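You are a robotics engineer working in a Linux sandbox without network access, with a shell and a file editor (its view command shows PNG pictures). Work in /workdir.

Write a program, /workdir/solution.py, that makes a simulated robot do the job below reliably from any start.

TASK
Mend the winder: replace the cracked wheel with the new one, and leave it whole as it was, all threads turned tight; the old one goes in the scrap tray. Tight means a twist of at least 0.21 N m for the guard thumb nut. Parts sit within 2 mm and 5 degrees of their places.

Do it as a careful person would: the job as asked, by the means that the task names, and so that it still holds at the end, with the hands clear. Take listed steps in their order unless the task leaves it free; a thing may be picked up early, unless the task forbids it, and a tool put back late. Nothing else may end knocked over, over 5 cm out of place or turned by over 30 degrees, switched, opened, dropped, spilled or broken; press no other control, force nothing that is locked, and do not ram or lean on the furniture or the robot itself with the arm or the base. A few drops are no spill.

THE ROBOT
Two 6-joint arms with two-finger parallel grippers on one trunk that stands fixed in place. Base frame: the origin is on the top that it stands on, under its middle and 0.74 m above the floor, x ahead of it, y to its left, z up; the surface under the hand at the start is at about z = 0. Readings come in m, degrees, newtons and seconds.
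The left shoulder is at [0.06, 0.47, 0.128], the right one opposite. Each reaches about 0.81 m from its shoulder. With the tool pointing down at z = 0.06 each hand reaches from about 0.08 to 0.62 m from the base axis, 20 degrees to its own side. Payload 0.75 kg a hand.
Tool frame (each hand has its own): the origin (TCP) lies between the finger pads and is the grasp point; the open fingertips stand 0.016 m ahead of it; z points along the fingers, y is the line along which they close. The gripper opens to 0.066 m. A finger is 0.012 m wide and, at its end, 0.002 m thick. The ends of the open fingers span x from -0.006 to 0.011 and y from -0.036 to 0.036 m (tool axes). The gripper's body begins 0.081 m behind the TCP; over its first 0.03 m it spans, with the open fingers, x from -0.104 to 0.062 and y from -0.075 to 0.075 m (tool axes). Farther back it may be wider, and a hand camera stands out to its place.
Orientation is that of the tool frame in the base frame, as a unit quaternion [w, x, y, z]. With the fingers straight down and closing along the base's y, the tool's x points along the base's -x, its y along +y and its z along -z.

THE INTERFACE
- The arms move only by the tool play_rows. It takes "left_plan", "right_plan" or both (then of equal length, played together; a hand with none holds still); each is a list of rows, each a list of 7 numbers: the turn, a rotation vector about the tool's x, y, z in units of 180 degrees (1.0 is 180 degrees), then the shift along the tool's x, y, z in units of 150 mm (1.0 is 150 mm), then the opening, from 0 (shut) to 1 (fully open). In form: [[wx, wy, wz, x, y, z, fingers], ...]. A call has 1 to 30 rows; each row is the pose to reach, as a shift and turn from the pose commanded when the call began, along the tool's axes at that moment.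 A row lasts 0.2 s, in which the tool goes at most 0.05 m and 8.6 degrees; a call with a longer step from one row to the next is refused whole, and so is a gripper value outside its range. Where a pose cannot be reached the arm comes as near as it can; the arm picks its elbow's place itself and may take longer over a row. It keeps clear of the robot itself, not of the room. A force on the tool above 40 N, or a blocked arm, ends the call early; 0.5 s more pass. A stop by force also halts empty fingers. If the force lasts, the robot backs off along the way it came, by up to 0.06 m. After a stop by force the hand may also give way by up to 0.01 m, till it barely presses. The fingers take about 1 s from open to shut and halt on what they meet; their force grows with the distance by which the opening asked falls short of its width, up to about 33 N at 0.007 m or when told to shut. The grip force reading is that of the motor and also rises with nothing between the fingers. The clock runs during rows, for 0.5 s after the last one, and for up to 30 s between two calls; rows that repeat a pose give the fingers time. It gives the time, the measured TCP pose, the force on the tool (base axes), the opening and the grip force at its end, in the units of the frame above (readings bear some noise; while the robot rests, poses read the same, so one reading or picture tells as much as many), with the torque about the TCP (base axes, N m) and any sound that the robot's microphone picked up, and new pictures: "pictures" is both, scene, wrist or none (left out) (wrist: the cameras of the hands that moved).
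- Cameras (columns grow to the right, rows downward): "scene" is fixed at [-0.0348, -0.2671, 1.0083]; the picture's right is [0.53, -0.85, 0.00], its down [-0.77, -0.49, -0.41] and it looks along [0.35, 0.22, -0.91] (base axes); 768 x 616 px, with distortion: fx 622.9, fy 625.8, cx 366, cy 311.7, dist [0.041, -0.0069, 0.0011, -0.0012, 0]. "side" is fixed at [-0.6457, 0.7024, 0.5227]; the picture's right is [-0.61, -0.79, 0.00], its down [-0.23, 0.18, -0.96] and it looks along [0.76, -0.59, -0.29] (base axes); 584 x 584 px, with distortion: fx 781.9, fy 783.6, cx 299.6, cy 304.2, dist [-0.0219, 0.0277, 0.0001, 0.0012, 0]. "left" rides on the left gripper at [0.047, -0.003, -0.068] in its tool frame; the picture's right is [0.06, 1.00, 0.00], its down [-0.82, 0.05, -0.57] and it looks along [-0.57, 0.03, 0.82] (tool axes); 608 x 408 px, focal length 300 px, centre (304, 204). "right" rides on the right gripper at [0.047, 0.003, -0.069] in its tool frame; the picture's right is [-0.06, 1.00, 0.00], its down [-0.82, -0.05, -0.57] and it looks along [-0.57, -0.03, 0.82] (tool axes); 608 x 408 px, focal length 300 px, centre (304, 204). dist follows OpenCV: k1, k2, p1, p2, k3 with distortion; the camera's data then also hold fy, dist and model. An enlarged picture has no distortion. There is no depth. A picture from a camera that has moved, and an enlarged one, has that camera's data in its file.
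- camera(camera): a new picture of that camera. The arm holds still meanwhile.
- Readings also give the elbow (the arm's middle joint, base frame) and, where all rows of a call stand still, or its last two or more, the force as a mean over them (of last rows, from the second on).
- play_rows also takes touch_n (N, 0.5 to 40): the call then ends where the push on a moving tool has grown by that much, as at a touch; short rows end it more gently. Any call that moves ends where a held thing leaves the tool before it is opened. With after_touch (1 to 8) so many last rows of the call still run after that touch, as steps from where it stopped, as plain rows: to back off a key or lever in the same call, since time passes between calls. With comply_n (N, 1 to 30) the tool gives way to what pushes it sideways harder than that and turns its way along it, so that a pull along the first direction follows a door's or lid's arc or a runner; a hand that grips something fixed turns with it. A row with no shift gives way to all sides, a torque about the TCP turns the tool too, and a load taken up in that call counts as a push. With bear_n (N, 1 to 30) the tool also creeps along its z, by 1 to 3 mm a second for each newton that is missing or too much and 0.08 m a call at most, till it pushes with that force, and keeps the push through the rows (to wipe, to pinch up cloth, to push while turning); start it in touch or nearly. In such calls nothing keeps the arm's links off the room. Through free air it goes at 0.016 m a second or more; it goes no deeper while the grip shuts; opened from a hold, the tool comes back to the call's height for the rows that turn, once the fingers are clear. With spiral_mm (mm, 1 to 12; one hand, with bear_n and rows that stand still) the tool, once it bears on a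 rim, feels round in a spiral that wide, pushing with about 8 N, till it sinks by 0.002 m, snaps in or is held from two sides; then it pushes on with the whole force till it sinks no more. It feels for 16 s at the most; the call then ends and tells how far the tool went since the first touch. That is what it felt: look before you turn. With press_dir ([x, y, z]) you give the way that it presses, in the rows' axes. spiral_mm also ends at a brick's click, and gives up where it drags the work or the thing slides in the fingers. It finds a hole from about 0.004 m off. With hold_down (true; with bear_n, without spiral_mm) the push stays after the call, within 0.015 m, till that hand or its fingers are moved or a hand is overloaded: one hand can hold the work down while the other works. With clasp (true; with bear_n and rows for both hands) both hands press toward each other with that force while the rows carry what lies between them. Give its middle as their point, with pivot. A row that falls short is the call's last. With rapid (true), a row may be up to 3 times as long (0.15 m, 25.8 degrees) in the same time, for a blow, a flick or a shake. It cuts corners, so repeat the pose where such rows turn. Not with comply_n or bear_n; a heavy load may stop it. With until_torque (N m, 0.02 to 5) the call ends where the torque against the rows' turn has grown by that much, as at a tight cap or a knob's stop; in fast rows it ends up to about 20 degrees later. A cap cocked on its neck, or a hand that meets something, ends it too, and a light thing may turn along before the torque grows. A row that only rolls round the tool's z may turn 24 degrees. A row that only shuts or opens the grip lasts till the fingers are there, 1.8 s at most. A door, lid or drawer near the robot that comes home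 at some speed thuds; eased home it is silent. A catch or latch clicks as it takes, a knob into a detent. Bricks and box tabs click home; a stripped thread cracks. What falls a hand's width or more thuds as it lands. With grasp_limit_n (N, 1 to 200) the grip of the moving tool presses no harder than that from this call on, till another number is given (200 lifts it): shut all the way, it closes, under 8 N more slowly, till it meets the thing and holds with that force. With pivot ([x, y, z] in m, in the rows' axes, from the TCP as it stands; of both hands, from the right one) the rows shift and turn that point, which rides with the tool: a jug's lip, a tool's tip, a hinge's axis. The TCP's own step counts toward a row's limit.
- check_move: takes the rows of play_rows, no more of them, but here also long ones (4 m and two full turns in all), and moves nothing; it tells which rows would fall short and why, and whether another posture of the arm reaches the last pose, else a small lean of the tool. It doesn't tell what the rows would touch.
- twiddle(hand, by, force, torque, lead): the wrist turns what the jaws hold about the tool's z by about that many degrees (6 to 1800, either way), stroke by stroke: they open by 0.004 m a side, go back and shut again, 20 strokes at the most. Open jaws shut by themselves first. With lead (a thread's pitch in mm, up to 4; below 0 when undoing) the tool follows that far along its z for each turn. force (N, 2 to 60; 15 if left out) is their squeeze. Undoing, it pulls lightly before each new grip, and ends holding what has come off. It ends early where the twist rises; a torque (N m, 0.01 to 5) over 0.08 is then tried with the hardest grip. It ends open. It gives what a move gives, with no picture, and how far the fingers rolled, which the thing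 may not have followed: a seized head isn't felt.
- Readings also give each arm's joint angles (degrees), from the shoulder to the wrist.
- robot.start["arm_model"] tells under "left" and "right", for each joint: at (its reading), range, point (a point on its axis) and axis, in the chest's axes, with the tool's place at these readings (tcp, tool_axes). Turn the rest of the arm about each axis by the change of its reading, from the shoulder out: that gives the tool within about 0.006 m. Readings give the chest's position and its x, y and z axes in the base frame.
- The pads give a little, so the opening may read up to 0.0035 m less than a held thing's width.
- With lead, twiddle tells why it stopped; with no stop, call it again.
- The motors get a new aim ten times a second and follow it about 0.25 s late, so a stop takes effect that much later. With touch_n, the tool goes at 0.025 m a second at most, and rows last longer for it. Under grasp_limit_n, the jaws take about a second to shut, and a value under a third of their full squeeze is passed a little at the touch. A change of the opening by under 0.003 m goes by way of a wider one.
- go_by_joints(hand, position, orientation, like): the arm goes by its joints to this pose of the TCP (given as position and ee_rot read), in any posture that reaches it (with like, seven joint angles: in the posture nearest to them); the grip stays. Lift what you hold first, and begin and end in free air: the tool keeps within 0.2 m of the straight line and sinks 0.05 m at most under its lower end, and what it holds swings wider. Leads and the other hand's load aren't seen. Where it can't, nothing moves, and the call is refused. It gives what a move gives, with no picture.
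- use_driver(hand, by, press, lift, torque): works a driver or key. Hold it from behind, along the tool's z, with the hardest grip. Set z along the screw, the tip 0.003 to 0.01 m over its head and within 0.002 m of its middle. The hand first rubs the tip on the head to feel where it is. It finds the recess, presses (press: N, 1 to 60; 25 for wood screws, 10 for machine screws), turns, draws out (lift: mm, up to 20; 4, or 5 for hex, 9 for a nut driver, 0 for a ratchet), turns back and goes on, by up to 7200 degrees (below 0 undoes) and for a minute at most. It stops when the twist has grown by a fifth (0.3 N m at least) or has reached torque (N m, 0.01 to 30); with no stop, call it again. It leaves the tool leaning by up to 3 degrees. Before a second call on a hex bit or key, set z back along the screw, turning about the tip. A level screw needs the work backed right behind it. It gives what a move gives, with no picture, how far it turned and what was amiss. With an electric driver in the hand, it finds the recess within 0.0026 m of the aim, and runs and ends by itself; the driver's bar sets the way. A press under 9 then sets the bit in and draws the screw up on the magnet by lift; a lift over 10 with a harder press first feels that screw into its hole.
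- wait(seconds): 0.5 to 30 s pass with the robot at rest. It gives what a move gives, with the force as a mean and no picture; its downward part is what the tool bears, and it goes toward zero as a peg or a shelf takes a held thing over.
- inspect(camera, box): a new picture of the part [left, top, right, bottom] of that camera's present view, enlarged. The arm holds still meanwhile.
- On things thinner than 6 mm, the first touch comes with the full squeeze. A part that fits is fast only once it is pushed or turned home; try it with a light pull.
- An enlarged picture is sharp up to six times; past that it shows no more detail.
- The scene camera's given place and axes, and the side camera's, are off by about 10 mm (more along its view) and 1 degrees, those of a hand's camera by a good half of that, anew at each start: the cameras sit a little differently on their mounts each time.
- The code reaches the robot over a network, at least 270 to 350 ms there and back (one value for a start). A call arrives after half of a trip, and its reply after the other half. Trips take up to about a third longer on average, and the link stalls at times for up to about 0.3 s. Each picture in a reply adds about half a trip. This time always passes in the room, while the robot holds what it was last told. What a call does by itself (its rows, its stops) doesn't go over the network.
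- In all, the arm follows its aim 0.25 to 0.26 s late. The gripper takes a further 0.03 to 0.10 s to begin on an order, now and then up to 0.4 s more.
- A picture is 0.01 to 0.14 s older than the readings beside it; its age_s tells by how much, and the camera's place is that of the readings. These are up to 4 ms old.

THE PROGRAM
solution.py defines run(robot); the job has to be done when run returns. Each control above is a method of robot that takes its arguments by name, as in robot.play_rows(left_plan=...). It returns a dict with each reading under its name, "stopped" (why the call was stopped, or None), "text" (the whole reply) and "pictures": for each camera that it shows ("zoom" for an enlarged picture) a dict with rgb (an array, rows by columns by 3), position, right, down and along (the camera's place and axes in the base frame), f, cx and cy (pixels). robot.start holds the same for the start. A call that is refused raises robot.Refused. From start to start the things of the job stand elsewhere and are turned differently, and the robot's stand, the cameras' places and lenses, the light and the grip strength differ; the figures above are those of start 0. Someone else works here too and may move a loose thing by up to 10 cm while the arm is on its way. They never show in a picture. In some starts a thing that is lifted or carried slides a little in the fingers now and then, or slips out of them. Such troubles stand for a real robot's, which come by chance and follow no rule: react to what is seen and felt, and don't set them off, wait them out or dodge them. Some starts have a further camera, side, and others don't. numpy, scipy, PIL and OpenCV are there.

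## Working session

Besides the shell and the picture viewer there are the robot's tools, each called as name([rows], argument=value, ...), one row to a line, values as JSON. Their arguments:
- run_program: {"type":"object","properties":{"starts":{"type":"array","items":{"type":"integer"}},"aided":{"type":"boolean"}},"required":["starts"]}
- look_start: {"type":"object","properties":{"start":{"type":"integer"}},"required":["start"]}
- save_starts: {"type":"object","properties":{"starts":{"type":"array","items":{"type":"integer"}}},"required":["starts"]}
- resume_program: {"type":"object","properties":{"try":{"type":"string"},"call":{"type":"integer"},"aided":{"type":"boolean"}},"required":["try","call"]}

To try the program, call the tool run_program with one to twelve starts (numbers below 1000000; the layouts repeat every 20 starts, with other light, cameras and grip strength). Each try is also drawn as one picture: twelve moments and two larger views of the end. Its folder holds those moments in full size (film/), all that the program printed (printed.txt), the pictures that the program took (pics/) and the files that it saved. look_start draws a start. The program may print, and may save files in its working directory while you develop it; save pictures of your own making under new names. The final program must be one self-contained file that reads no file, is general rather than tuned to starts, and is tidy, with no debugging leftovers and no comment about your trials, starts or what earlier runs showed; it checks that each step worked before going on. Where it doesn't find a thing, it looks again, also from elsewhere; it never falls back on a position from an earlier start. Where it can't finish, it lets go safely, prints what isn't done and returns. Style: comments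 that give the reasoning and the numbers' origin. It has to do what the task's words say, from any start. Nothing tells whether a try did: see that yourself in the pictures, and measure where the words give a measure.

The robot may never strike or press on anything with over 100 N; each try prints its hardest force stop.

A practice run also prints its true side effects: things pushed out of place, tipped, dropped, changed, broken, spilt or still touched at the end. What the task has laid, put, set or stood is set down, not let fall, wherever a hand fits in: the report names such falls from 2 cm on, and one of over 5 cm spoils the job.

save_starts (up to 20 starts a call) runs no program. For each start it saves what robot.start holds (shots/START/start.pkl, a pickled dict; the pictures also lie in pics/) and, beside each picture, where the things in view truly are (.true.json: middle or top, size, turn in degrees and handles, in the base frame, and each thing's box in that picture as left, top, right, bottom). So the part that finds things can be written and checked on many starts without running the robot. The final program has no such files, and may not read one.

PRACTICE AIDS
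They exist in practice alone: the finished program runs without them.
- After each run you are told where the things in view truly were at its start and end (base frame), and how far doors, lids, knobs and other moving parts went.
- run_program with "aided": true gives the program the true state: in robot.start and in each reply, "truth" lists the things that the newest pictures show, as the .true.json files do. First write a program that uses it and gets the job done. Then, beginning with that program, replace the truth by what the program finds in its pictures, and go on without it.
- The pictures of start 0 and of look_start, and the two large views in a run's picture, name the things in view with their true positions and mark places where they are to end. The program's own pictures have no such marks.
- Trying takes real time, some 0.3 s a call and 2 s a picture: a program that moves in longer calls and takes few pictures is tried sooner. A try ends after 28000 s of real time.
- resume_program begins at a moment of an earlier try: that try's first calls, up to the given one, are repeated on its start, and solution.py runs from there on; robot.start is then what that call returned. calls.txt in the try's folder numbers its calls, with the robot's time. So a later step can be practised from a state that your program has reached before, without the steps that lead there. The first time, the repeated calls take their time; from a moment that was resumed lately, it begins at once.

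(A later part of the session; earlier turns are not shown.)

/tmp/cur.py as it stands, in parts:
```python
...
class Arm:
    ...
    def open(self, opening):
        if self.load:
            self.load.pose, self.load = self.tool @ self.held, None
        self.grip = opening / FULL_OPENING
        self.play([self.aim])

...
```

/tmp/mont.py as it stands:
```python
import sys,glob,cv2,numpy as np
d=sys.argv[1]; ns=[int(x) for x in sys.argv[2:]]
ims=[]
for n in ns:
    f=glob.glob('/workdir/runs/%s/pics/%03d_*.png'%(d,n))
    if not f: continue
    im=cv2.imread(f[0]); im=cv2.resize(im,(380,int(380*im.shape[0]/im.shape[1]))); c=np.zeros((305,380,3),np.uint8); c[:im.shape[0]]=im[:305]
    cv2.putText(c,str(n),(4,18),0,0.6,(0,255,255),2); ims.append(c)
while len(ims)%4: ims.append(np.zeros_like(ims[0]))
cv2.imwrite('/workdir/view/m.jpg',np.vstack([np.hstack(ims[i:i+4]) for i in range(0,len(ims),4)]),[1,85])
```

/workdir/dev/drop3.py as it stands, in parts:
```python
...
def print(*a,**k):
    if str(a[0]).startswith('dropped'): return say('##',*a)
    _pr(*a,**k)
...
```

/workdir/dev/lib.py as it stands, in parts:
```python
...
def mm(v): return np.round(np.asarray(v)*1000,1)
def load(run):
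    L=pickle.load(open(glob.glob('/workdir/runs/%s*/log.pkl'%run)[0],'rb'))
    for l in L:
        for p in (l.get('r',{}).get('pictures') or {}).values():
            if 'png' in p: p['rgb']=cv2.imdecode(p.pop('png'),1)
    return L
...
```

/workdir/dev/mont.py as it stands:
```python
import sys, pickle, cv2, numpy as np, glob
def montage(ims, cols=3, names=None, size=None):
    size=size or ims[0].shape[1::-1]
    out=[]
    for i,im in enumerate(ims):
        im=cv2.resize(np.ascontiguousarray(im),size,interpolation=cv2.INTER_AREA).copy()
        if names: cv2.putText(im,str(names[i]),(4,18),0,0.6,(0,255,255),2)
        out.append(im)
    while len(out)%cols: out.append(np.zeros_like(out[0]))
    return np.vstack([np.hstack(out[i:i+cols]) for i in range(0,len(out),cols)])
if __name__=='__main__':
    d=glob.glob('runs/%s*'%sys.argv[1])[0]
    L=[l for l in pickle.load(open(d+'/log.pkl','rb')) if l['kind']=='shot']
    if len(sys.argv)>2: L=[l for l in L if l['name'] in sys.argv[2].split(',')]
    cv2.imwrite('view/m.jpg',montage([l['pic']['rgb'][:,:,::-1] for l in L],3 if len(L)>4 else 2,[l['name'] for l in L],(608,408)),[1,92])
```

run_program(starts=[252,253,254,255,256,257,258,259,260,261,262,263], aided=true)

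```text
start 252: the program ran to its end; ended at 705 s after 556 calls; force stops 0; side effects: bw nut is still touched; picture: runs/036_start252/film.png
truly, at the start (base frame, m): new wheel middle [0.371, 0.009, 0.007], turned -52.0 degrees; wheel guard middle [0.295, 0.08, 0.059], turned -90.0 degrees; guard thumb nut middle [0.295, 0.08, 0.079], turned -90.0 degrees; scrap tray top [0.275, -0.16, 0.004], turned -90.0 degrees; scrap tray middle [0.275, -0.16, 0.013], turned -90.0 degrees; leaflet middle [0.543, 0.099, 0.133], turned -81.0 degrees
truly, at the end (base frame, m): new wheel middle [0.371, 0.009, 0.007], turned -52.0 degrees; wheel guard middle [0.291, 0.095, 0.073], turned -94.0 degrees; guard thumb nut middle [0.21, 0.082, 0.025], turned 168.0 degrees; cracked wheel middle [0.295, 0.08, 0.058], turned -87.0 degrees; scrap tray top [0.275, -0.16, 0.004], turned -90.0 degrees; scrap tray middle [0.275, -0.16, 0.013], turned -90.0 degrees; leaflet middle [0.543, 0.099, 0.133], turned -81.0 degrees; flask cup middle [0.615, -0.46, 0.232], turned -90.0 degrees; vacuum flask middle [0.615, -0.46, 0.127], turned -90.0 degrees
fell [-17  11  87] t90 t0 ok 94 +80
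fell [-24  -2  80] t0 ok 174 +39
fell [68 30  8] t0 ok 213 +34
the left hand is caught on something; trying again
the left hand is caught on something; trying again
the left hand is caught on something; trying again
the left hand is caught on something; trying again
the left hand is caught on something; trying again
the left hand is caught on something; trying again
the left hand is caught on something; trying again
the left hand is caught on something; trying again
the left hand is caught on something; trying again
the left hand is caught on something; trying again
the left hand is caught on something; trying again
the left hand is caught on something; trying again
the left hand is caught on something; trying again
the left hand is caught on something; trying again
the left hand is caught on something; trying again
the left hand is caught on something; trying again
the left hand is caught on something; trying again
the left hand is caught on something; trying again
the left hand is caught on something; trying again
the left hand is caught on something; trying again
fell [ 11 -42  54] t0 FAILED 247
stopped, as the thumb nut doesn't get to its place. Not done: drops
the hand can't withdraw, as the left hand is caught on something
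real s 965

start 253: the program ran to its end; ended at 1162 s after 871 calls; force stops 0; side effects: none; picture: runs/036_start253/film.png
truly, at the start (base frame, m): new wheel middle [0.182, 0.314, 0.007], turned 111.0 degrees; wheel guard middle [0.195, 0.03, 0.059], turned -90.0 degrees; guard thumb nut middle [0.195, 0.03, 0.079], turned -90.0 degrees; scrap tray top [0.175, -0.21, 0.004], turned -90.0 degrees; leaflet middle [0.404, 0.014, 0.133], turned -79.0 degrees; scrap tray middle [0.175, -0.21, 0.013], turned -90.0 degrees
truly, at the end (base frame, m): new wheel middle [0.182, 0.314, 0.007], turned 111.0 degrees; wheel guard middle [0.195, 0.03, 0.059], turned -91.0 degrees; guard thumb nut middle [0.044, -0.032, 0.015], turned 26.0 degrees; scrap tray top [0.175, -0.21, 0.004], turned -90.0 degrees; flask cup middle [0.515, -0.51, 0.232], turned -90.0 degrees; vacuum flask middle [0.515, -0.51, 0.127], turned -90.0 degrees; calculator middle [0.465, 0.57, 0.01], turned -100.0 degrees; scrap tray middle [0.175, -0.21, 0.013], turned -90.0 degrees
fell [83 36  8] t180 U t90 t0 ok 97 +138
the thumb nut slipped out of the fingers; trying again
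there is no room for the left hand; trying again
469 left hand out of reach, approached as far as the arm can: row 2 (row 2: the arm would meet the robot's body; short by 0.
470 left hand out of reach, approached as far as the arm can: row 1 (row 1: the arm would meet the robot's body; short by 0.
471 left hand out of reach, approached as far as the arm can: row 1 (row 1: the arm would meet the robot's body; short by 0.
472 left hand out of reach, approached as far as the arm can: row 1 (row 1: the arm would meet the robot's body; short by 0.
473 left hand out of reach, approached as far as the arm can: row 1 (row 1: the arm would meet the robot's body; short by 0.
474 left hand out of reach, approached as far as the arm can: row 1 (row 1: the arm would meet the robot's body; short by 0.
475 left hand out of reach, approached as far as the arm can: row 1 (row 1: the arm would meet the robot's body; short by 0.
476 left hand out of reach, approached as far as the arm can: row 1 (row 1: the arm would meet the robot's body; short by 0.
477 left hand out of reach, approached as far as the arm can: row 1 (row 1: the arm would meet the robot's body; short by 0.
478 left hand out of reach, approached as far as the arm can: row 1 (row 1: the arm would meet the robot's body; short by 0.
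the left hand is caught on something; trying again
there is no way for the left arm; trying again
522 left hand out of reach, approached as far as the arm can: row 2 (row 2: joint 5 at its end (1 is at the shoulder); short
570 left hand out of reach, approached as far as the arm can: row 13 (row 13: joint 5 at its end (1 is at the shoulder); sho
the left arm fell short; trying again
fell [-34 -21  61] t90 FAILED 235
stopped, as the thumb nut can't be grasped. Not done: drops
real s 1681

start 254: the program ran to its end; ended at 1026 s after 750 calls; force stops 0; side effects: none; picture: runs/036_start254/film.png
truly, at the start (base frame, m): new wheel middle [0.125, 0.104, 0.007], turned -17.0 degrees; wheel guard middle [0.245, -0.07, 0.059], turned -90.0 degrees; guard thumb nut middle [0.245, -0.07, 0.079], turned -90.0 degrees; scrap tray top [0.225, -0.31, 0.004], turned -90.0 degrees; scrap tray middle [0.225, -0.31, 0.013], turned -90.0 degrees; calculator middle [0.515, 0.47, 0.01], turned -100.0 degrees; flask cup middle [0.565, -0.61, 0.232], turned -90.0 degrees; vacuum flask middle [0.565, -0.61, 0.127], turned -90.0 degrees; leaflet middle [0.484, 0.017, 0.133], turned -86.0 degrees; ball of twine middle [0.565, 0.81, 0.035], turned -90.0 degrees
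truly, at the end (base frame, m): new wheel middle [0.125, 0.104, 0.007], turned -17.0 degrees; wheel guard middle [0.245, -0.069, 0.059], turned -90.0 degrees; guard thumb nut middle [0.245, -0.07, 0.079], turned 132.0 degrees; scrap tray top [0.225, -0.31, 0.004], turned -90.0 degrees; scrap tray middle [0.225, -0.31, 0.013], turned -90.0 degrees; flask cup middle [0.565, -0.61, 0.232], turned -90.0 degrees; vacuum flask middle [0.565, -0.61, 0.127], turned -90.0 degrees; calculator middle [0.515, 0.47, 0.01], turned -100.0 degrees
fell [ 37 -63  54] t0 ok 96 +39
fell [-63  81   8] t180 U t90 t0 ok 135 +187
fell [136 -86  15] t90 t90 t0 ok 322 +115
the nut bears 0.41 N m
fell [74 45 15] t90 t180 t90 t0 437 +310
real s 1276

start 255: the program ran to its end; ended at 1058 s after 856 calls; force stops 0; side effects: none; picture: runs/036_start255/film.png
truly, at the start (base frame, m): new wheel middle [0.15, 0.278, 0.007], turned -144.0 degrees; wheel guard middle [0.145, 0.08, 0.059], turned -90.0 degrees; guard thumb nut middle [0.145, 0.08, 0.079], turned -90.0 degrees; scrap tray top [0.125, -0.16, 0.004], turned -90.0 degrees; flask cup middle [0.465, -0.46, 0.232], turned -90.0 degrees; vacuum flask middle [0.465, -0.46, 0.127], turned -90.0 degrees; leaflet middle [0.373, 0.154, 0.133], turned -85.0 degrees; calculator middle [0.415, 0.62, 0.01], turned -100.0 degrees
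truly, at the end (base frame, m): 
gain
195 left hand out of reach, approached as far as the arm can: row 2 (row 2: the arm would meet the robot's body; short by 0.
208 left hand out of reach, approached as far as the arm can: row 2 (row 2: the arm would meet the robot's body; short by 0.
209 left hand out of reach, approached as far as the arm can: row 1 (row 1: the arm would meet the robot's body; short by 0.
210 left hand out of reach, approached as far as the arm can: row 2 (row 2: the arm would meet the robot's body; short by 0.
211 left hand out of reach, approached as far as the arm can: row 2 (row 2: the arm would meet the robot's body; short by 0.
212 left hand out of reach, approached as far as the arm can: row 1 (row 1: the arm would meet the robot's body; short by 0.
213 left hand out of reach, approached as far as the arm can: row 2 (row 2: the arm would meet the robot's body; short by 0.
214 left hand out of reach, approached as far as the arm can: row 2 (row 2: the arm would meet the robot's body; short by 0.
215 left hand out of reach, approached as far as the arm can: row 1 (row 1: the arm would meet the robot's body; short by 0.
216 left hand out of reach, approached as far as the arm can: row 2 (row 2: the arm would meet the robot's body; short by 0.
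218 left hand out of reach, approached as far as the arm can: row 1 (row 1: the arm would meet the robot's body; short by 0.
219 left hand out of reach, approached as far as the arm can: row 1 (row 1: the arm would meet the robot's body; short by 0.
220 left hand out of reach, approached as far as the arm can: row 1 (row 1: the arm would meet the robot's body; short by 0.
221 left hand out of reach, approached as far as the arm can: row 1 (row 1: the arm would meet the robot's body; short by 0.
222 left hand out of reach, approached as far as the arm can: row 1 (row 1: the arm would meet the robot's body; short by 0.
223 left hand out of reach, approached as far as the arm can: row 1 (row 1: the arm would meet the robot's body; short by 0.
224 left hand out of reach, approached as far as the arm can: row 1 (row 1: the arm would meet the robot's body; short by 0.
225 left hand out of reach, approached as far as the arm can: row 1 (row 1: the arm would meet the robot's body; short by 0.
226 left hand out of reach, approached as far as the arm can: row 1 (row 1: the arm would meet the robot's body; short by 0.
fell [-67 -30  15] t90 t180 U FAILED 82
stopped, as the thumb nut doesn't get to its place. Not done: drops
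real s 1253

start 256: the program ran to its end; ended at 417 s after 286 calls; force stops 0; side effects: none; picture: runs/036_start256/film.png
truly, at the start (base frame, m): new wheel middle [0.072, 0.254, 0.007], turned -90.0 degrees; wheel guard middle [0.145, 0.08, 0.059], turned -90.0 degrees; guard thumb nut middle [0.145, 0.08, 0.079], turned -90.0 degrees; scrap tray top [0.125, -0.16, 0.004], turned -90.0 degrees; flask cup middle [0.465, -0.46, 0.232], turned -90.0 degrees; vacuum flask middle [0.465, -0.46, 0.127], turned -90.0 degrees; leaflet middle [0.376, 0.089, 0.133], turned -89.0 degrees; calculator middle [0.415, 0.62, 0.01], turned -100.0 degrees
truly, at the end (base frame, m): new wheel middle [0.072, 0.254, 0.007], turned -90.0 degrees; wheel guard middle [0.145, 0.081, 0.059], turned -89.0 degrees; guard thumb nut middle [0.269, 0.201, 0.015], turned 86.0 degrees; scrap tray top [0.125, -0.16, 0.004], turned -90.0 degrees; flask cup middle [0.465, -0.46, 0.232], turned -90.0 degrees; vacuum flask middle [0.465, -0.46, 0.127], turned -90.0 degrees; calculator middle [0.415, 0.62, 0.01], turned -100.0 degrees; leaflet middle [0.376, 0.089, 0.133], turned -89.0 degrees; scrap tray middle [0.125, -0.16, 0.013], turned -90.0 degrees
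fell [124 121  15] t90 FAILED 86
stopped, as the thumb nut can't be grasped. Not done: drops
real s 641

start 257: the program ran to its end; ended at 784 s after 553 calls; force stops 0; side effects: none; picture: runs/036_start257/film.png
truly, at the start (base frame, m): new wheel middle [0.289, 0.222, 0.007], turned -102.0 degrees; wheel guard middle [0.195, -0.02, 0.059], turned -90.0 degrees; guard thumb nut middle [0.195, -0.02, 0.079], turned -90.0 degrees; scrap tray top [0.175, -0.26, 0.004], turned -90.0 degrees; leaflet middle [0.371, -0.068, 0.133], turned -85.0 degrees; scrap tray middle [0.175, -0.26, 0.013], turned -90.0 degrees; flask cup middle [0.515, -0.56, 0.232], turned -90.0 degrees
truly, at the end (base frame, m): new wheel middle [0.289, 0.222, 0.007], turned -102.0 degrees; wheel guard middle [0.195, -0.021, 0.059], turned -89.0 degrees; guard thumb nut middle [0.255, -0.047, 0.015], turned -103.0 degrees; scrap tray top [0.175, -0.26, 0.004], turned -90.0 degrees; flask cup middle [0.515, -0.56, 0.232], turned -90.0 degrees; vacuum flask middle [0.515, -0.56, 0.127], turned -90.0 degrees; scrap tray middle [0.175, -0.26, 0.013], turned -90.0 degrees; calculator middle [0.465, 0.52, 0.01], turned -100.0 degrees
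fell [21 -2 80] t0 ok 77 +63
fell [-24 -38  54] t0 ok 140 +40
fell [-25  64  54] t0 ok 180 +53
there is no room for the right hand; trying again
there is no room for the right hand; trying again
there is no room for the right hand; trying again
the right hand is caught on something; trying again
there is no room for the right hand; trying again
there is no room for the right hand; trying again
there is no room for the right hand; trying again
fell [ 60 -27  15] t90 FAILED 233
stopped, as the thumb nut can't be grasped. Not done: drops
real s 1128

start 258: the program ran to its end; ended at 697 s after 470 calls; force stops 0; side effects: none; picture: runs/036_start258/film.png
truly, at the start (base frame, m): new wheel middle [0.162, 0.35, 0.007], turned 40.0 degrees; wheel guard middle [0.145, 0.08, 0.059], turned -90.0 degrees; guard thumb nut middle [0.145, 0.08, 0.079], turned -90.0 degrees; scrap tray top [0.125, -0.16, 0.004], turned -90.0 degrees; flask cup middle [0.465, -0.46, 0.232], turned -90.0 degrees; vacuum flask middle [0.465, -0.46, 0.127], turned -90.0 degrees; leaflet middle [0.354, 0.205, 0.133], turned -79.0 degrees; calculator middle [0.415, 0.62, 0.01], turned -100.0 degrees
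truly, at the end (base frame, m): new wheel middle [0.162, 0.35, 0.007], turned 40.0 degrees; wheel guard middle [0.145, 0.08, 0.059], turned -93.0 degrees; guard thumb nut middle [0.145, 0.08, 0.079], turned -39.0 degrees; scrap tray top [0.125, -0.16, 0.004], turned -90.0 degrees; flask cup middle [0.465, -0.46, 0.232], turned -90.0 degrees; vacuum flask middle [0.465, -0.46, 0.127], turned -90.0 degrees; leaflet middle [0.354, 0.205, 0.133], turned -79.0 degrees; calculator middle [0.415, 0.62, 0.01], turned -100.0 degrees; scrap tray middle [0.125, -0.16, 0.013], turned -90.0 degrees
fell [-39   4  61] t90 t0 ok 78 +103
fell [ 44 -27  54] t0 ok 181 +41
fell [20 46 54] t0 ok 222 +38
the nut bears 0.37 N m
fell [-58  75  15] t90 t90 t0 260 +206
real s 940

start 259: the program ran to its end; ended at 610 s after 387 calls; force stops 0; side effects: none; picture: runs/036_start259/film.png
truly, at the start (base frame, m): new wheel middle [0.136, 0.145, 0.007], turned -34.0 degrees; wheel guard middle [0.195, -0.02, 0.059], turned -90.0 degrees; guard thumb nut middle [0.195, -0.02, 0.079], turned -90.0 degrees; scrap tray top [0.175, -0.26, 0.004], turned -90.0 degrees; leaflet middle [0.436, 0.078, 0.133], turned -92.0 degrees; scrap tray middle [0.175, -0.26, 0.013], turned -90.0 degrees; flask cup middle [0.515, -0.56, 0.232], turned -90.0 degrees
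truly, at the end (base frame, m): new wheel middle [0.136, 0.145, 0.007], turned -34.0 degrees; wheel guard middle [0.195, -0.019, 0.059], turned -94.0 degrees; guard thumb nut middle [0.195, -0.02, 0.079], turned -13.0 degrees; scrap tray top [0.175, -0.26, 0.004], turned -90.0 degrees; flask cup middle [0.515, -0.56, 0.232], turned -90.0 degrees; vacuum flask middle [0.515, -0.56, 0.127], turned -90.0 degrees; scrap tray middle [0.175, -0.26, 0.013], turned -90.0 degrees; calculator middle [0.465, 0.52, 0.01], turned -100.0 degrees
fell [33 52 54] t0 ok 95 +48
fell [ 43 -37  54] t0 ok 143 +39
fell [-82 -50   8] t0 ok 182 +36
382 right hand out of reach, approached as far as the arm can: row 1 (row 1: the arm can't take that pose from this posture;
the nut bears 0.41 N m
fell [  9 -35  61] t90 t0 218 +165
real s 762

start 260: the program ran to its end; ended at 805 s after 527 calls; force stops 0; side effects: none; picture: runs/036_start260/film.png
truly, at the start (base frame, m): new wheel middle [0.298, 0.292, 0.007], turned 17.0 degrees; wheel guard middle [0.295, 0.08, 0.059], turned -90.0 degrees; guard thumb nut middle [0.295, 0.08, 0.079], turned -90.0 degrees; scrap tray top [0.275, -0.16, 0.004], turned -90.0 degrees; scrap tray middle [0.275, -0.16, 0.013], turned -90.0 degrees; leaflet middle [0.547, 0.097, 0.133], turned -87.0 degrees
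truly, at the end (base frame, m): new wheel middle [0.298, 0.292, 0.007], turned 17.0 degrees; wheel guard middle [0.295, 0.081, 0.059], turned 19.0 degrees; guard thumb nut middle [0.295, 0.08, 0.079], turned -125.0 degrees; scrap tray top [0.275, -0.16, 0.004], turned -90.0 degrees; flask cup middle [0.615, -0.46, 0.232], turned -90.0 degrees; vacuum flask middle [0.615, -0.46, 0.127], turned -90.0 degrees; scrap tray middle [0.275, -0.16, 0.013], turned -90.0 degrees; calculator middle [0.565, 0.62, 0.01], turned -100.0 degrees
fell [22 16 80] t0 ok 105 +39
the left hand is caught on something; trying again
fell [ 26 -33  61] t90 t90 t0 ok 144 +203
fell [137 -14   8] t0 ok 347 +37
511 left hand out of reach, approached as far as the arm can: row 1 (row 1: the arm can't take that pose from this posture; 
the nut bears 0.45 N m
fell [ -4 -20  80] t0 384 +140
real s 1012

start 261: the program ran to its end; ended at 913 s after 623 calls; force stops 0; side effects: none; picture: runs/036_start261/film.png
truly, at the start (base frame, m): new wheel middle [0.414, 0.244, 0.007], turned 178.0 degrees; wheel guard middle [0.295, -0.02, 0.059], turned -90.0 degrees; guard thumb nut middle [0.295, -0.02, 0.079], turned -90.0 degrees; scrap tray top [0.275, -0.26, 0.004], turned -90.0 degrees; leaflet middle [0.473, -0.075, 0.133], turned -84.0 degrees; scrap tray middle [0.275, -0.26, 0.013], turned -90.0 degrees
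truly, at the end (base frame, m): new wheel middle [0.414, 0.244, 0.007], turned 178.0 degrees; wheel guard middle [0.295, -0.02, 0.059], turned -90.0 degrees; guard thumb nut middle [0.295, -0.02, 0.079], turned 121.0 degrees; scrap tray top [0.275, -0.26, 0.004], turned -90.0 degrees; flask cup middle [0.615, -0.56, 0.232], turned -90.0 degrees; scrap tray middle [0.275, -0.26, 0.013], turned -90.0 degrees; vacuum flask middle [0.615, -0.56, 0.127], turned -90.0 degrees; calculator middle [0.565, 0.52, 0.01], turned -100.0 degrees
fell [ 65 -60   8] t180 U t90 t90 t0 ok 100 +203
the thumb nut slipped out of the fingers; trying again
fell [-169  -72    8] t180 U t90 ok 303 +144
fell [-111  -81    8] t0 ok 447 +35
the nut bears 0.39 N m
fell [ 31 -52  54] t0 482 +137
real s 1063

start 262: the program ran to its end; ended at 943 s after 694 calls; force stops 0; side effects: none; picture: runs/036_start262/film.png
truly, at the start (base frame, m): new wheel middle [0.213, 0.273, 0.007], turned 100.0 degrees; wheel guard middle [0.195, 0.08, 0.059], turned -90.0 degrees; guard thumb nut middle [0.195, 0.08, 0.079], turned -90.0 degrees; scrap tray top [0.175, -0.16, 0.004], turned -90.0 degrees; flask cup middle [0.515, -0.46, 0.232], turned -90.0 degrees; vacuum flask middle [0.515, -0.46, 0.127], turned -90.0 degrees; leaflet middle [0.463, 0.128, 0.133], turned -86.0 degrees
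truly, at the end (base frame, m): new wheel middle [0.213, 0.273, 0.007], turned 100.0 degrees; wheel guard middle [0.195, 0.08, 0.059], turned -93.0 degrees; guard thumb nut middle [0.195, 0.08, 0.079], turned 115.0 degrees; scrap tray top [0.175, -0.16, 0.004], turned -90.0 degrees; flask cup middle [0.515, -0.46, 0.232], turned -90.0 degrees; vacuum flask middle [0.515, -0.46, 0.127], turned -90.0 degrees; calculator middle [0.465, 0.62, 0.01], turned -100.0 degrees; leaflet middle [0.463, 0.128, 0.133], turned -86.0 degrees; scrap tray middle [0.175, -0.16, 0.013], turned -90.0 degrees
fell [21 -9 80] t0 ok 106 +41
fell [-63  95   8] t180 U t90 t0 ok 147 +173
fell [ 0  0 87] t0 ok 320 +44
678 left hand out of reach, approached as far as the arm can: row 1 (row 1: the arm can't take that pose from this posture; 
the nut bears 0.42 N m
fell [ 72 -31   8] t180 t90 t0 364 +327
real s 1154

start 263: the program ran to its end; ended at 826 s after 577 calls; force stops 0; side effects: none; picture: runs/036_start263/film.png
truly, at the start (base frame, m): new wheel middle [0.318, 0.226, 0.007], turned 122.0 degrees; wheel guard middle [0.245, 0.08, 0.059], turned -90.0 degrees; guard thumb nut middle [0.245, 0.08, 0.079], turned -90.0 degrees; scrap tray top [0.225, -0.16, 0.004], turned -90.0 degrees; leaflet middle [0.499, 0.126, 0.133], turned -81.0 degrees; scrap tray middle [0.225, -0.16, 0.013], turned -90.0 degrees; calculator middle [0.515, 0.62, 0.01], turned -100.0 degrees; flask cup middle [0.565, -0.46, 0.232], turned -90.0 degrees
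truly, at the end (base frame, m): new wheel middle [0.318, 0.226, 0.007], turned 122.0 degrees; wheel guard middle [0.245, 0.08, 0.059], turned -90.0 degrees; guard thumb nut middle [0.245, 0.08, 0.079], turned 26.0 degrees; scrap tray top [0.225, -0.16, 0.004], turned -90.0 degrees; flask cup middle [0.565, -0.46, 0.232], turned -90.0 degrees; vacuum flask middle [0.565, -0.46, 0.127], turned -90.0 degrees; scrap tray middle [0.225, -0.16, 0.013], turned -90.0 degrees
fell [ -7 -22  80] t0 ok 98 +38
fell [-41 -18  54] t0 ok 136 +38
fell [-28 -35  61] t90 t180 U t90 t0 ok 174 +276
the nut bears 0.39 N m
fell [-11  49  54] t0 450 +124
real s 1034
```

```bash
cd /workdir && python3 dev/tr.py 036:252 252 345 m | cut -c1-200
```

```text
252 l drops>open p 1 -50 136 lag -1 -2 -2 F -3 6 0 o66.1 
## fell [ 11 -42  54] 0
256 l travel>go p -22 342 301 lag -1 -1 -3 F 0 -1 -3 o66.1 
257 l travel>go p -22 355 307 lag 0 0 3 F 0 -1 -4 o66.1 
259 nut 0.93 [9 -46 66] t1 ERR [-2 -4 5] tt 0
260 l pick>open p -22 356 308 lag 0 0 3 F 1 0 -2 o66.1 
263 l travel>go p 8 -32 131 lag 0 0 2 F -4 6 -1 o66.1 
264 l travel>go p 10 -47 125 lag -1 -1 -3 F -4 7 -1 o66.1 
265 winder 0.78 
266 nut 0.73 [10 -45 66] t1 ERR [-1 -3 4] tt 0
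267 l grasp>open p 10 -48 126 lag -1 1 -3 F -3 7 0 o46.0 
269 l centre>nudge p 10 -46 119 lag -1 1 -3 F 4 -7 1 o46.0 
270 l lower>nudge p 10 -44 109 lag -1 2 4 F 4 -8 0 o46.0 
271 l lower>nudge p 10 -44 104 lag 0 2 8 F 4 -7 -1 o46.0 
272 l lower>nudge p 10 -44 98 lag -1 1 7 F 2 -4 -1 o46.0 
273 l lower>nudge p 10 -46 98 lag 0 0 8 F 0 -1 0 o46.0 
274 l lower>nudge p 11 -44 96 lag 0 1 1 F -2 3 -1 o46.0 
275 l lower>nudge p 10 -44 90 lag 0 0 -3 F -4 6 -1 o46.0 
276 winder 0.72 
277 nut 0.69 [11 -44 63] t1 ERR [0 -2 2] tt 0
278 l lower>nudge p 13 -47 82 lag 0 -1 -2 F 2 -2 1 o46.0 
279 l lower>nudge p 9 -44 74 lag -2 1 -4 F 2 -3 0 o46.0 
280 l lower>nudge p 11 -45 72 lag -1 1 -1 F 0 -2 2 o46.0 
281 l lower>nudge p 11 -43 70 lag -1 2 -4 F 2 -1 1 o46.0 
282 winder 0.70 
283 nut 0.80 [11 -42 61] t0 ERR [0 0 0] tt 0
284 l lower>nudge p 11 -43 68 lag -1 1 -6 F -1 0 2 o46.0 
285 l shut_on>open p 10 -42 67 lag -1 1 -6 F -2 4 2 o28.9 
286 l rise>go p 9 -41 95 lag -1 1 -5 F 1 -1 -3 o28.9 
287 nut 0.83 [9 -40 89] t2 ERR [0 1 0] tt 2 held [0 0 6]
290 l travel>go p 0 -1 126 lag 2 -1 12 F 3 -5 -1 o28.9 
291 winder 0.83 
292 nut 0.96 [1 -1 120] t1 ERR [1 -1 -1] tt 1 held [-1 0 6]
294 l centre>nudge p 0 1 126 lag -1 2 6 F 2 -7 0 o28.9 
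295 winder 0.85 
296 nut 0.94 [0 1 120] t1 ERR [1 0 -1] tt 1 held [0 0 6]
298 l lower>nudge p 0 0 121 lag -1 1 6 F 4 -6 0 o28.9 
299 l lower>nudge p 1 1 121 lag -1 1 5 F 1 -3 -1 o28.9 
300 l lower>nudge p 1 1 121 lag -2 0 2 F 3 -6 4 o28.9 
301 l lower>nudge p 1 1 121 lag -4 0 0 F 2 0 1 o28.9 
302 l lower>nudge p 1 1 121 lag -5 0 -2 F 2 -3 3 o28.9 
303 l lower>nudge p 0 1 121 lag -6 0 -4 F 0 2 3 o28.9 
304 l lower>nudge p -1 1 121 lag -6 -1 -6 F -1 5 6 o28.9 
305 l lower>nudge p -1 0 120 lag -5 -2 -9 F 0 4 7 o28.9 
306 l lower>nudge p -1 -1 120 lag -4 -1 -10 F -1 4 8 o28.9 
307 l centre>nudge p -1 -2 120 lag -4 0 -12 F 0 2 6 o28.9 
308 l centre>nudge p -2 -2 119 lag -3 2 -12 F 2 -6 8 o28.9 
309 l centre>nudge p -2 -1 117 lag -2 5 -11 F 1 -3 7 o28.9 
310 l centre>nudge p -2 -1 117 lag 0 7 -9 F 2 -6 8 o28.9 
311 l centre>nudge p -2 -1 117 lag 2 8 -9 F 3 -9 9 o28.9 
312 l centre>nudge p -2 0 117 lag 3 10 -9 F 2 -8 10 o28.9 
313 l sink>shift p -2 0 118 lag 5 10 -9 F -1 2 0 o28.9 stopped in row 4 (left hand):
314 l slip_on>wiggle p -1 -2 118 lag 5 10 0 F 0 0 7 o28.9 
315 l sink>shift p -1 0 119 lag 4 11 -9 F -3 5 -1 o28.9 stopped in row 4 (left hand):
316 l rise>go p -7 -8 130 lag 4 10 0 F 1 0 -3 o28.9 
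317 winder 0.81 
318 nut 0.99 [-6 -8 125] t4 ERR [1 0 -1] tt 4 held [-1 0 5]
320 l centre>nudge p -1 -2 130 lag 5 8 8 F 3 -6 0 o28.9 
321 l lower>nudge p -1 0 124 lag 6 11 8 F 3 -7 0 o28.9 
322 winder 0.81 
323 nut 0.94 [0 0 118] t0 ERR [0 0 0] tt 0 held [-1 0 5]
325 l lower>nudge p 1 2 120 lag 6 11 9 F 3 -6 1 o28.9 
326 l lower>nudge p 1 2 120 lag 4 10 7 F 2 -3 -1 o28.9 
327 l lower>nudge p -1 2 120 lag 2 9 4 F -2 3 -2 o28.9 
328 l lower>nudge p -2 1 120 lag 2 7 3 F -3 5 -1 o28.9 
329 l lower>nudge p -2 0 120 lag 4 7 1 F -3 5 2 o28.9 
330 l lower>nudge p -2 0 120 lag 5 8 -1 F -2 4 2 o28.9 
331 l lower>nudge p -1 -1 119 lag 6 9 -3 F -3 4 4 o28.9 
332 l lower>nudge p -1 -1 119 lag 6 11 -4 F -1 1 5 o28.9 
333 l lower>nudge p -1 -1 119 lag 6 13 -6 F -2 2 7 o28.9 
334 l centre>nudge p -1 0 119 lag 6 15 -7 F 0 -5 9 o28.9 
## the left hand is caught on something; trying again
335 l rise>go p -6 -8 136 lag 4 18 -7 F 1 0 -4 o28.9 
336 nut 0.95 [-5 -9 130] t0 ERR [0 0 0] tt 1 held [-1 0 5]
339 l travel>go p -7 -9 127 lag 4 8 14 F 1 -5 0 o28.9 
340 winder 0.76 
341 nut 0.96 [-6 -10 121] t1 ERR [1 0 0] tt 1 held [-1 0 5]
343 l centre>nudge p 0 -1 123 lag 6 10 4 F 3 -6 0 o28.9 
344 winder 0.80 
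345 nut 0.94 [1 -1 118] t0 ERR [1 0 0] tt 0 held [-1 0 5]
```

```bash
cd /workdir && cat > /tmp/pm.py <<'EOF'
import sys; sys.path.insert(0,'/workdir/dev')
from lib import *
run=sys.argv[1]; ns=[int(x) for x in sys.argv[2:]]
L={l['n']:l for l in pickle.load(open(glob.glob('/workdir/runs/%s*/log.pkl'%run)[0],'rb'))}
ims=[];names=[]
for n in ns:
    P=L[n]['r']['pictures']
    if P: ims.append(cv2.imdecode(list(P.values())[0]['png'],1)[...,::-1]); names.append(str(n))
    for t in L[n]['r'].get('truth') or []:
        if t['name'] in('wheel guard','guard thumb nut') and 'centre' in t: print(n,t['name'][-5:],mm(t['centre']).round(),t['tilt'],end=' | ')
    print()
cv2.imwrite('/workdir/view/m.jpg',montage(ims,4,names,(380,255)),[1,85])
EOF
python3 /tmp/pm.py 036_start252 254 259 265 282 283 287 291 295
```

```text
254 guard [295.  80.  59.] 0 | 254 b nut [306.  38.  54.] 0 | 
259 guard [295.  80.  59.] 0 | 259 b nut [306.  38.  54.] 0 | 
265 guard [295.  80.  59.] 0 | 265 b nut [306.  38.  54.] 0 | 
282 guard [295.  80.  59.] 0 | 282 b nut [306.  38.  54.] 0 | 
283 guard [295.  80.  59.] 0 | 283 b nut [306.  38.  54.] 0 | 
287 guard [294.  81.  82.] 4 | 287 b nut [304.  39.  82.] 2 | 
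291 guard [294.  88.  75.] 44 | 291 b nut [295.  79. 113.] 1 | 
295 guard [294.  88.  75.] 44 | 295 b nut [294.  81. 113.] 1 | 
```

View /workdir/view/m.jpg

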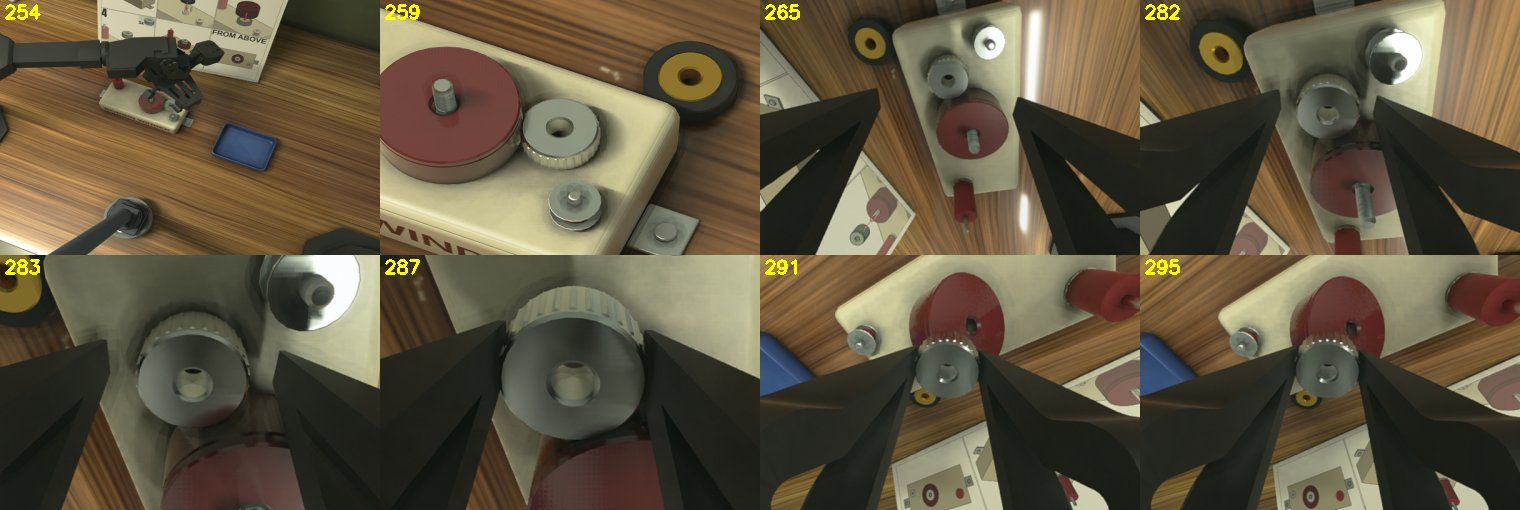

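```bash
cd /workdir && python3 dev/tr.py 036:257 236 400 | cut -c1-170 | grep -v "scan\|lower>nudge\|centre>nudge" | head -70
```

```text
## fell [ 60 -27  15] 90
252 T  thumb nut 0.44 at [ 62 -23 15] t90 y170 ERR [ 2 4 -0] true 90 167.0
## there is no room for the right hand; trying again
265 T  thumb nut 0.44 at [ 62 -23 15] t90 y170 ERR [ 2 4 -0] true 90 167.0
## there is no room for the right hand; trying again
278 T  thumb nut 0.44 at [ 62 -24 14] t90 y170 ERR [ 2 4 -1] true 90 167.0
## there is no room for the right hand; trying again
291 T  thumb nut 0.48 at [ 63 -25 20] t103 y170 ERR [3 2 4] true 90 167.0
297 T  thumb nut 0.73 at [ 62 -27 20] t90 y164 ERR [ 2 -0 5] true 90 167.0
307 T  thumb nut 0.73 at [ 63 -28 19] t90 y166 ERR [ 3 -1 4] true 90 167.0
312 T  thumb nut 0.72 at [ 61 -26 16] t90 y166 ERR [1 1 1] true 90 167.0
## the right hand is caught on something; trying again
327 T  thumb nut 0.50 at [ 69 -24 8] t71 y166 ERR [ 9 3 -7] true 90 167.0
## there is no room for the right hand; trying again
340 T  thumb nut 0.50 at [ 69 -24 8] t71 y166 ERR [ 9 3 -7] true 90 167.0
## there is no room for the right hand; trying again
353 T  thumb nut 0.50 at [ 69 -24 8] t71 y166 ERR [ 9 3 -7] true 90 167.0
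## there is no room for the right hand; trying again
367 T  thumb nut 0.43 at [ 41 -30 69] t90 y166 ERR [-19 -3 54] true 90 167.0
387 T  thumb nut 0.43 at [ 41 -30 69] t90 y166 ERR [-19 -3 54] true 90 167.0
```

```bash
cd /workdir && python3 dev/tr.py 036:256 88 290 | cut -c1-170 | grep -v "scan\|lower>nudge\|centre>nudge" | head -50
```

```text
## fell [124 121  15] 90
117 nut 0.50 [-1 -52 64] t1 ERR [-125 -173 42] tt 90
163 T  thumb nut 0.45 at [30 25 61] t28 y92 ERR [-94 -96 46] true 90 176.0
197 T  thumb nut 0.43 at [ -5 -20 85] t96 y94 ERR [-129 -141 70] true 90 176.0
203 T  thumb nut 0.37 at [ 6 -22 108] t90 y94 ERR [-118 -143 93] true 90 176.0
209 T  thumb nut 0.37 at [ 11 -24 118] t90 y96 ERR [-113 -145 102] true 90 176.0
218 T  thumb nut 0.39 at [ 11 -22 117] t90 y96 ERR [-113 -143 102] true 90 176.0
224 T  thumb nut 0.36 at [ 7 -9 123] t90 y90 ERR [-117 -130 108] true 90 176.0
232 T  thumb nut 0.09 at [-10 -15 133] t40 y134 ERR [-134 -136 118] true 90 176.0
238 T  thumb nut 0.80 at [-21 3 156] t34 y168 ERR [-145 -118 142] true 90 176.0
244 T  thumb nut 0.78 at [-28 -1 166] t34 y174 ERR [-152 -122 151] true 90 176.0
250 T  thumb nut 0.72 at [-36 -2 176] t28 y50 ERR [-160 -123 162] true 90 176.0
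256 T  thumb nut 0.60 at [-31 -18 185] t40 y72 ERR [-155 -139 170] true 90 176.0
262 T  thumb nut 0.37 at [-24 -16 176] t90 y90 ERR [-148 -137 161] true 90 176.0
275 T  thumb nut 0.44 at [-20 4 194] t90 y90 ERR [-144 -117 179] true 90 176.0
## stopped, as the thumb nut can't be grasped. Not done: drops
```

```bash
cd /workdir && python3 dev/tr.py 036:257 292 316 m | cut -c1-150; python3 dev/tr.py 036:256 88 165 | cut -c1-150 | grep -v nudge; python3 /tmp/pm.py 036_start256 91 92 93 100 101 102 117 163 >/dev/null; cp view/m.jpg view/m2.jpg;  python3 /tmp/pm.py 036_start257 252 291 297 307 312 327 367 387 > /dev/null; python3 -c "
import cv2,numpy as np
cv2.imwrite('view/m.jpg',np.vstack([cv2.imread('view/m2.jpg'),cv2.imread('view/m.jpg')]),[1,85])"
```

```text
292 r pick>open p 78 -444 310 lag 1 1 0 F 1 0 1 o66.1 
295 r travel>go p 65 -78 107 lag 1 1 0 F -3 -4 0 o66.1 
296 r travel>go p 63 -26 80 lag 0 2 -2 F -3 -6 -1 o66.1 
297 T  thumb nut 0.73 at [ 62 -27 20] t90 y164 ERR [ 2 -0 5] true 90 167.0
298 r grasp>open p 64 -26 80 lag 0 1 -2 F 0 -2 0 o46.0 
300 r centre>nudge p 63 -26 79 lag -1 1 -2 F -1 -1 0 o46.0 
301 r lower>nudge p 62 -27 73 lag -2 -1 -2 F 1 3 2 o46.0 
302 r lower>nudge p 62 -27 70 lag -1 -1 -2 F 1 2 2 o46.0 
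303 r lower>nudge p 62 -27 64 lag -1 -1 -4 F 0 -1 1 o46.0 
304 r lower>nudge p 62 -27 59 lag 0 -1 -4 F 0 0 2 o46.0 
305 r lower>nudge p 63 -28 52 lag 0 -2 -6 F 0 0 3 o46.0 
306 r lower>nudge p 63 -28 44 lag -1 -1 -5 F -3 -5 0 o46.0 
307 T  thumb nut 0.73 at [ 63 -28 19] t90 y166 ERR [ 3 -1 4] true 90 167.0
308 r lower>nudge p 63 -27 40 lag -1 0 -3 F -1 -1 2 o46.0 
309 r lower>nudge p 64 -27 35 lag -2 -1 -4 F 2 1 2 o46.0 
310 r lower>nudge p 66 -28 32 lag -4 -2 -6 F 1 1 4 o45.9 
311 r lower>nudge p 68 -30 28 lag -7 -1 -8 F 1 -5 7 o45.7 
312 T  thumb nut 0.72 at [ 61 -26 16] t90 y166 ERR [1 1 1] true 90 167.0
313 r lower>nudge p 68 -30 28 lag -12 1 -9 F 5 -4 11 o46.2 
## the right hand is caught on something; trying again
314 r back_off>open p 68 -27 28 lag -19 4 -12 F 7 1 9 o53.5 
315 r rise>go p 68 -30 78 lag -20 2 -12 F 0 1 -3 o54.0 
## fell [124 121  15] 90
117 nut 0.50 [-1 -52 64] t1 ERR [-125 -173 42] tt 90
163 T  thumb nut 0.45 at [30 25 61] t28 y92 ERR [-94 -96 46] true 90 176.0
```

View /workdir/view/m.jpg

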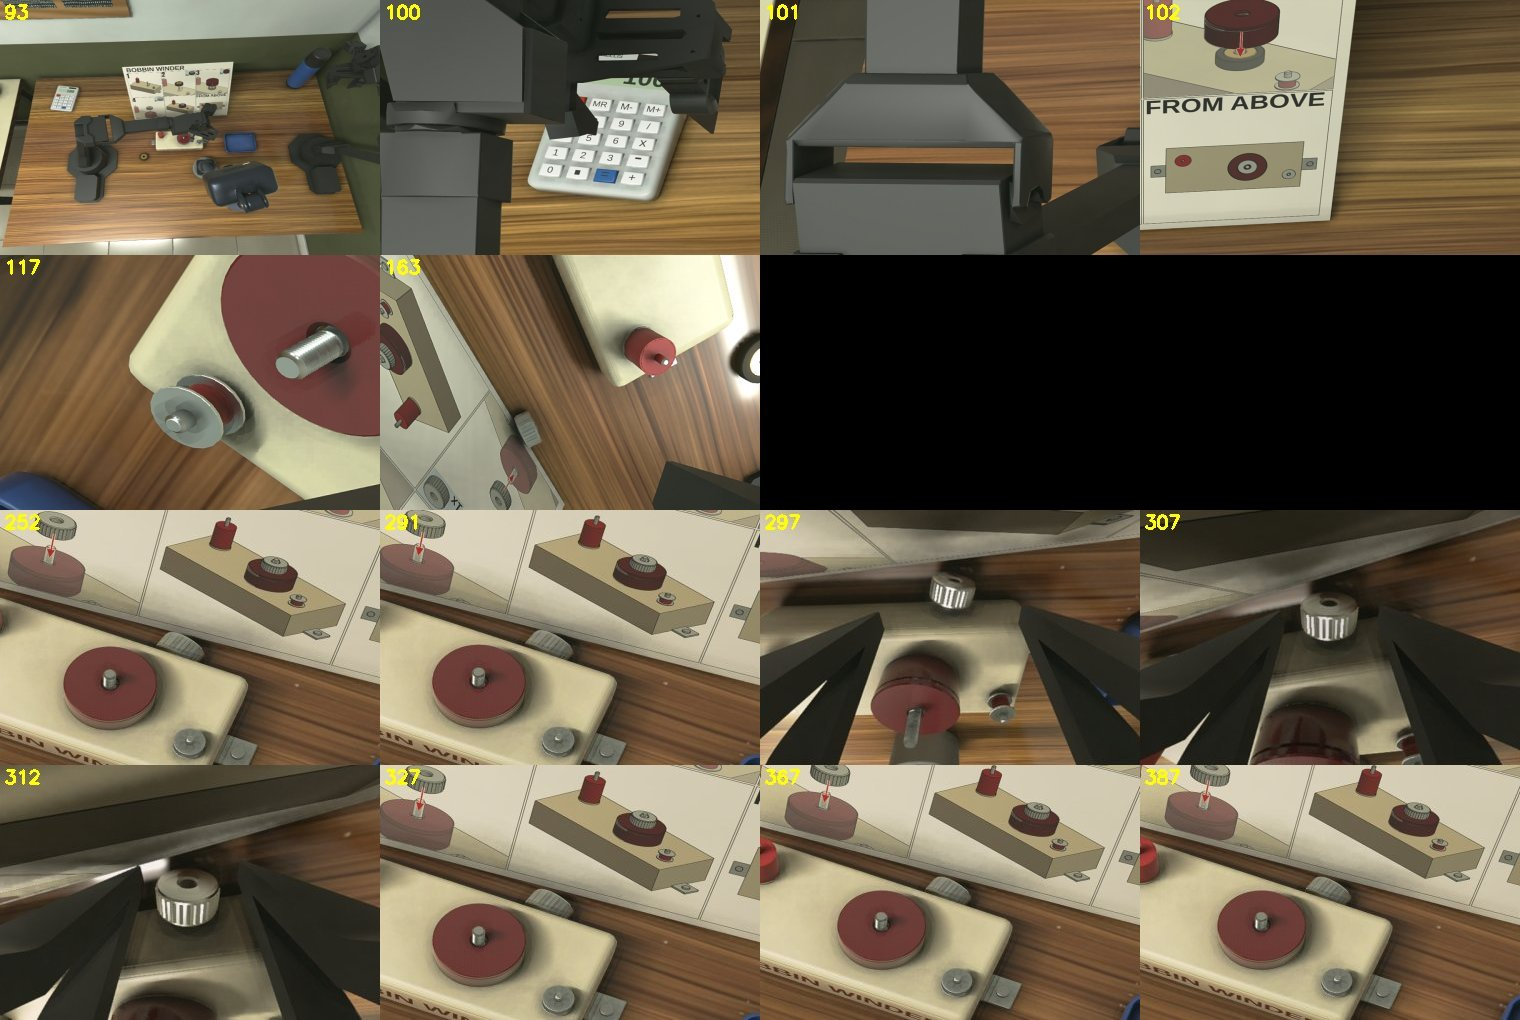

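```bash
cd /workdir && python3 dev/tr.py 036:255 84 240 | cut -c1-170 | grep -v "scan\|lower>nudge\|centre>nudge" | head -40; python3 dev/tr.py 036:255 186 232 m | cut -c1-220 | awk 'NR%2==1' | head -30; grep -c . runs/036_start255/printed.txt; grep -v "out of reach" runs/036_start255/printed.txt | uniq -c
```

```text
## fell [-67 -30  15] 90
102 T  thumb nut 0.53 at [-71 -32 23] t90 y166 ERR [-4 -2 8] true 90 167.0
108 T  thumb nut 0.54 at [-71 -31 18] t90 y164 ERR [-4 -1 3] true 90 167.0
119 T  thumb nut 0.54 at [-71 -30 18] t90 y166 ERR [-4 -0 3] true 90 167.0
132 T  thumb nut 0.56 at [-71 -30 18] t90 y162 ERR [-4 -0 3] true 90 167.0
151 T  thumb nut 0.52 at [-71 -30 18] t90 y166 ERR [-4 -0 3] true 90 167.0
164 T  thumb nut 0.58 at [-71 -30 18] t90 y166 ERR [-4 -0 3] true 90 167.0
## the left arm fell short; trying again
185 T  thumb nut 0.54 at [-71 -32 23] t90 y166 ERR [-4 -2 8] true 90 167.0
191 T  thumb nut 0.58 at [-70 -30 18] t90 y160 ERR [-2 -0 3] true 90 167.0
204 T  thumb nut 0.50 at [-72 -30 14] t90 y164 ERR [-5 0 -1] true 90 167.0
217 T  thumb nut 0.50 at [-72 -29 14] t90 y166 ERR [-5 1 -1] true 90 167.0
233 l shut_on>open p -71 -29 26 lag -6 -10 -5 F 0 4 0 o28.2 
186 l pick>open p 128 361 310 lag -5 -5 2 F -2 1 -1 o66.1 
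190 l travel>go p -67 -25 83 lag -5 -10 -2 F 1 6 -1 o66.1 
192 l grasp>open p -67 -25 83 lag -4 -7 -2 F -1 4 0 o45.9 
195 l lower>nudge p -70 -30 82 lag -4 -8 -3 F 1 6 0 o45.9 left hand out of reach, approached
197 l lower>nudge p -70 -33 75 lag -4 -3 -7 F 0 0 2 o45.9 
199 l lower>nudge p -70 -30 64 lag -2 -1 -9 F -1 -1 3 o45.9 
201 l lower>nudge p -69 -30 50 lag -3 -1 -9 F 0 2 2 o45.9 
203 l lower>nudge p -69 -30 44 lag -5 0 -9 F 1 -2 3 o45.9 
205 l centre>nudge p -72 -30 42 lag -5 0 -9 F 0 -2 2 o45.9 
207 l lower>nudge p -73 -29 32 lag -3 1 -8 F 0 -1 3 o45.9 
209 l lower>nudge p -73 -29 30 lag -2 0 -6 F 0 0 2 o45.9 left hand out of reach, approached
211 l lower>nudge p -72 -28 29 lag 0 -1 -6 F 0 0 3 o45.9 left hand out of reach, approached
213 l lower>nudge p -72 -28 29 lag 0 -2 -12 F 0 -1 2 o45.9 left hand out of reach, approached
215 l lower>nudge p -72 -28 28 lag 0 -2 -6 F 0 0 1 o45.9 left hand out of reach, approached
217 T  thumb nut 0.50 at [-72 -29 14] t90 y166 ERR [-5 1 -1] true 90 167.0
219 l lower>nudge p -72 -27 28 lag 1 -4 -6 F -1 0 2 o45.9 left hand out of reach, approached
221 l lower>nudge p -72 -27 28 lag 1 -4 -6 F 1 0 1 o45.9 left hand out of reach, approached
223 l lower>nudge p -72 -27 27 lag 1 -4 -6 F 0 0 1 o45.9 left hand out of reach, approached
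225 l lower>nudge p -72 -27 27 lag 1 -4 -6 F 0 0 1 o45.9 left hand out of reach, approached
227 l centre>nudge p -71 -27 26 lag 1 -4 -6 F 0 5 0 o45.9 
229 l centre>nudge p -71 -28 26 lag -1 -7 -5 F 0 4 0 o45.9 
231 l centre>nudge p -71 -28 26 lag -4 -9 -5 F -1 2 1 o45.9 
46
      1 the left arm fell short; trying again
      1 fell [-67 -30  15] t90 t180 U FAILED 82
      1 stopped, as the thumb nut doesn't get to its place. Not done: drops
      1 real s 1253
```

```bash
cd /workdir && python3 dev/tr.py 036:253 236 600 | cut -c1-170 | grep -v "scan\|lower>nudge\|centre>nudge" | head -50
```

```text
## fell [-34 -21  61] 90
248 nut 0.47 [-32 -23 63] t1 ERR [2 -2 -6] tt 90
256 T  thumb nut 0.67 at [-34 -21 61] t90 y30 ERR [-0 -0 -0] true 90 31.0
263 T  thumb nut 0.63 at [-34 -20 61] t90 y34 ERR [-0 1 -0] true 90 31.0
275 T  thumb nut 0.64 at [-35 -21 65] t90 y30 ERR [-1 -0 4] true 90 31.0
279 T  thumb nut 0.63 at [-35 -22 64] t84 y30 ERR [-1 -1 4] true 90 31.0
280 l shut_on>open p -36 -21 71 lag 0 1 -1 F 0 -2 6 o28.4 
## the thumb nut slipped out of the fingers; trying again
331 T  thumb nut 0.44 at [ 4 148 20] t90 y90 ERR [151 209 4] true 95 121.0
336 T  thumb nut 0.35 at [ -3 141 18] t90 y94 ERR [144 202 2] true 95 121.0
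355 T  thumb nut 0.36 at [ 3 139 14] t90 y86 ERR [150 200 -2] true 95 121.0
367 T  thumb nut 0.45 at [ 7 130 9] t90 y90 ERR [154 191 -7] true 95 121.0
## there is no room for the left hand; trying again
448 T  thumb nut 0.55 at [-137 -54 13] t90 y120 ERR [10 7 -3] true 95 121.0
455 T  thumb nut 0.55 at [-144 -61 17] t90 y116 ERR [ 2 -0 1] true 95 121.0
468 T  thumb nut 0.53 at [-147 -62 17] t84 y116 ERR [ 0 -1 1] true 95 121.0
## the left hand is caught on something; trying again
## there is no way for the left arm; trying again
522 l rise>go p -127 -60 142 lag -12 -8 -45 F -1 3 -5 o61.9 left hand out of reach, approached
555 nut 0.45 [214 508 20] t1 ERR [361 569 -3] tt 95
570 l lookouts>go p 73 51 324 lag -20 24 -8 F -4 10 -7 o61.9 left hand out of reach, approached
## the left arm fell short; trying again
```

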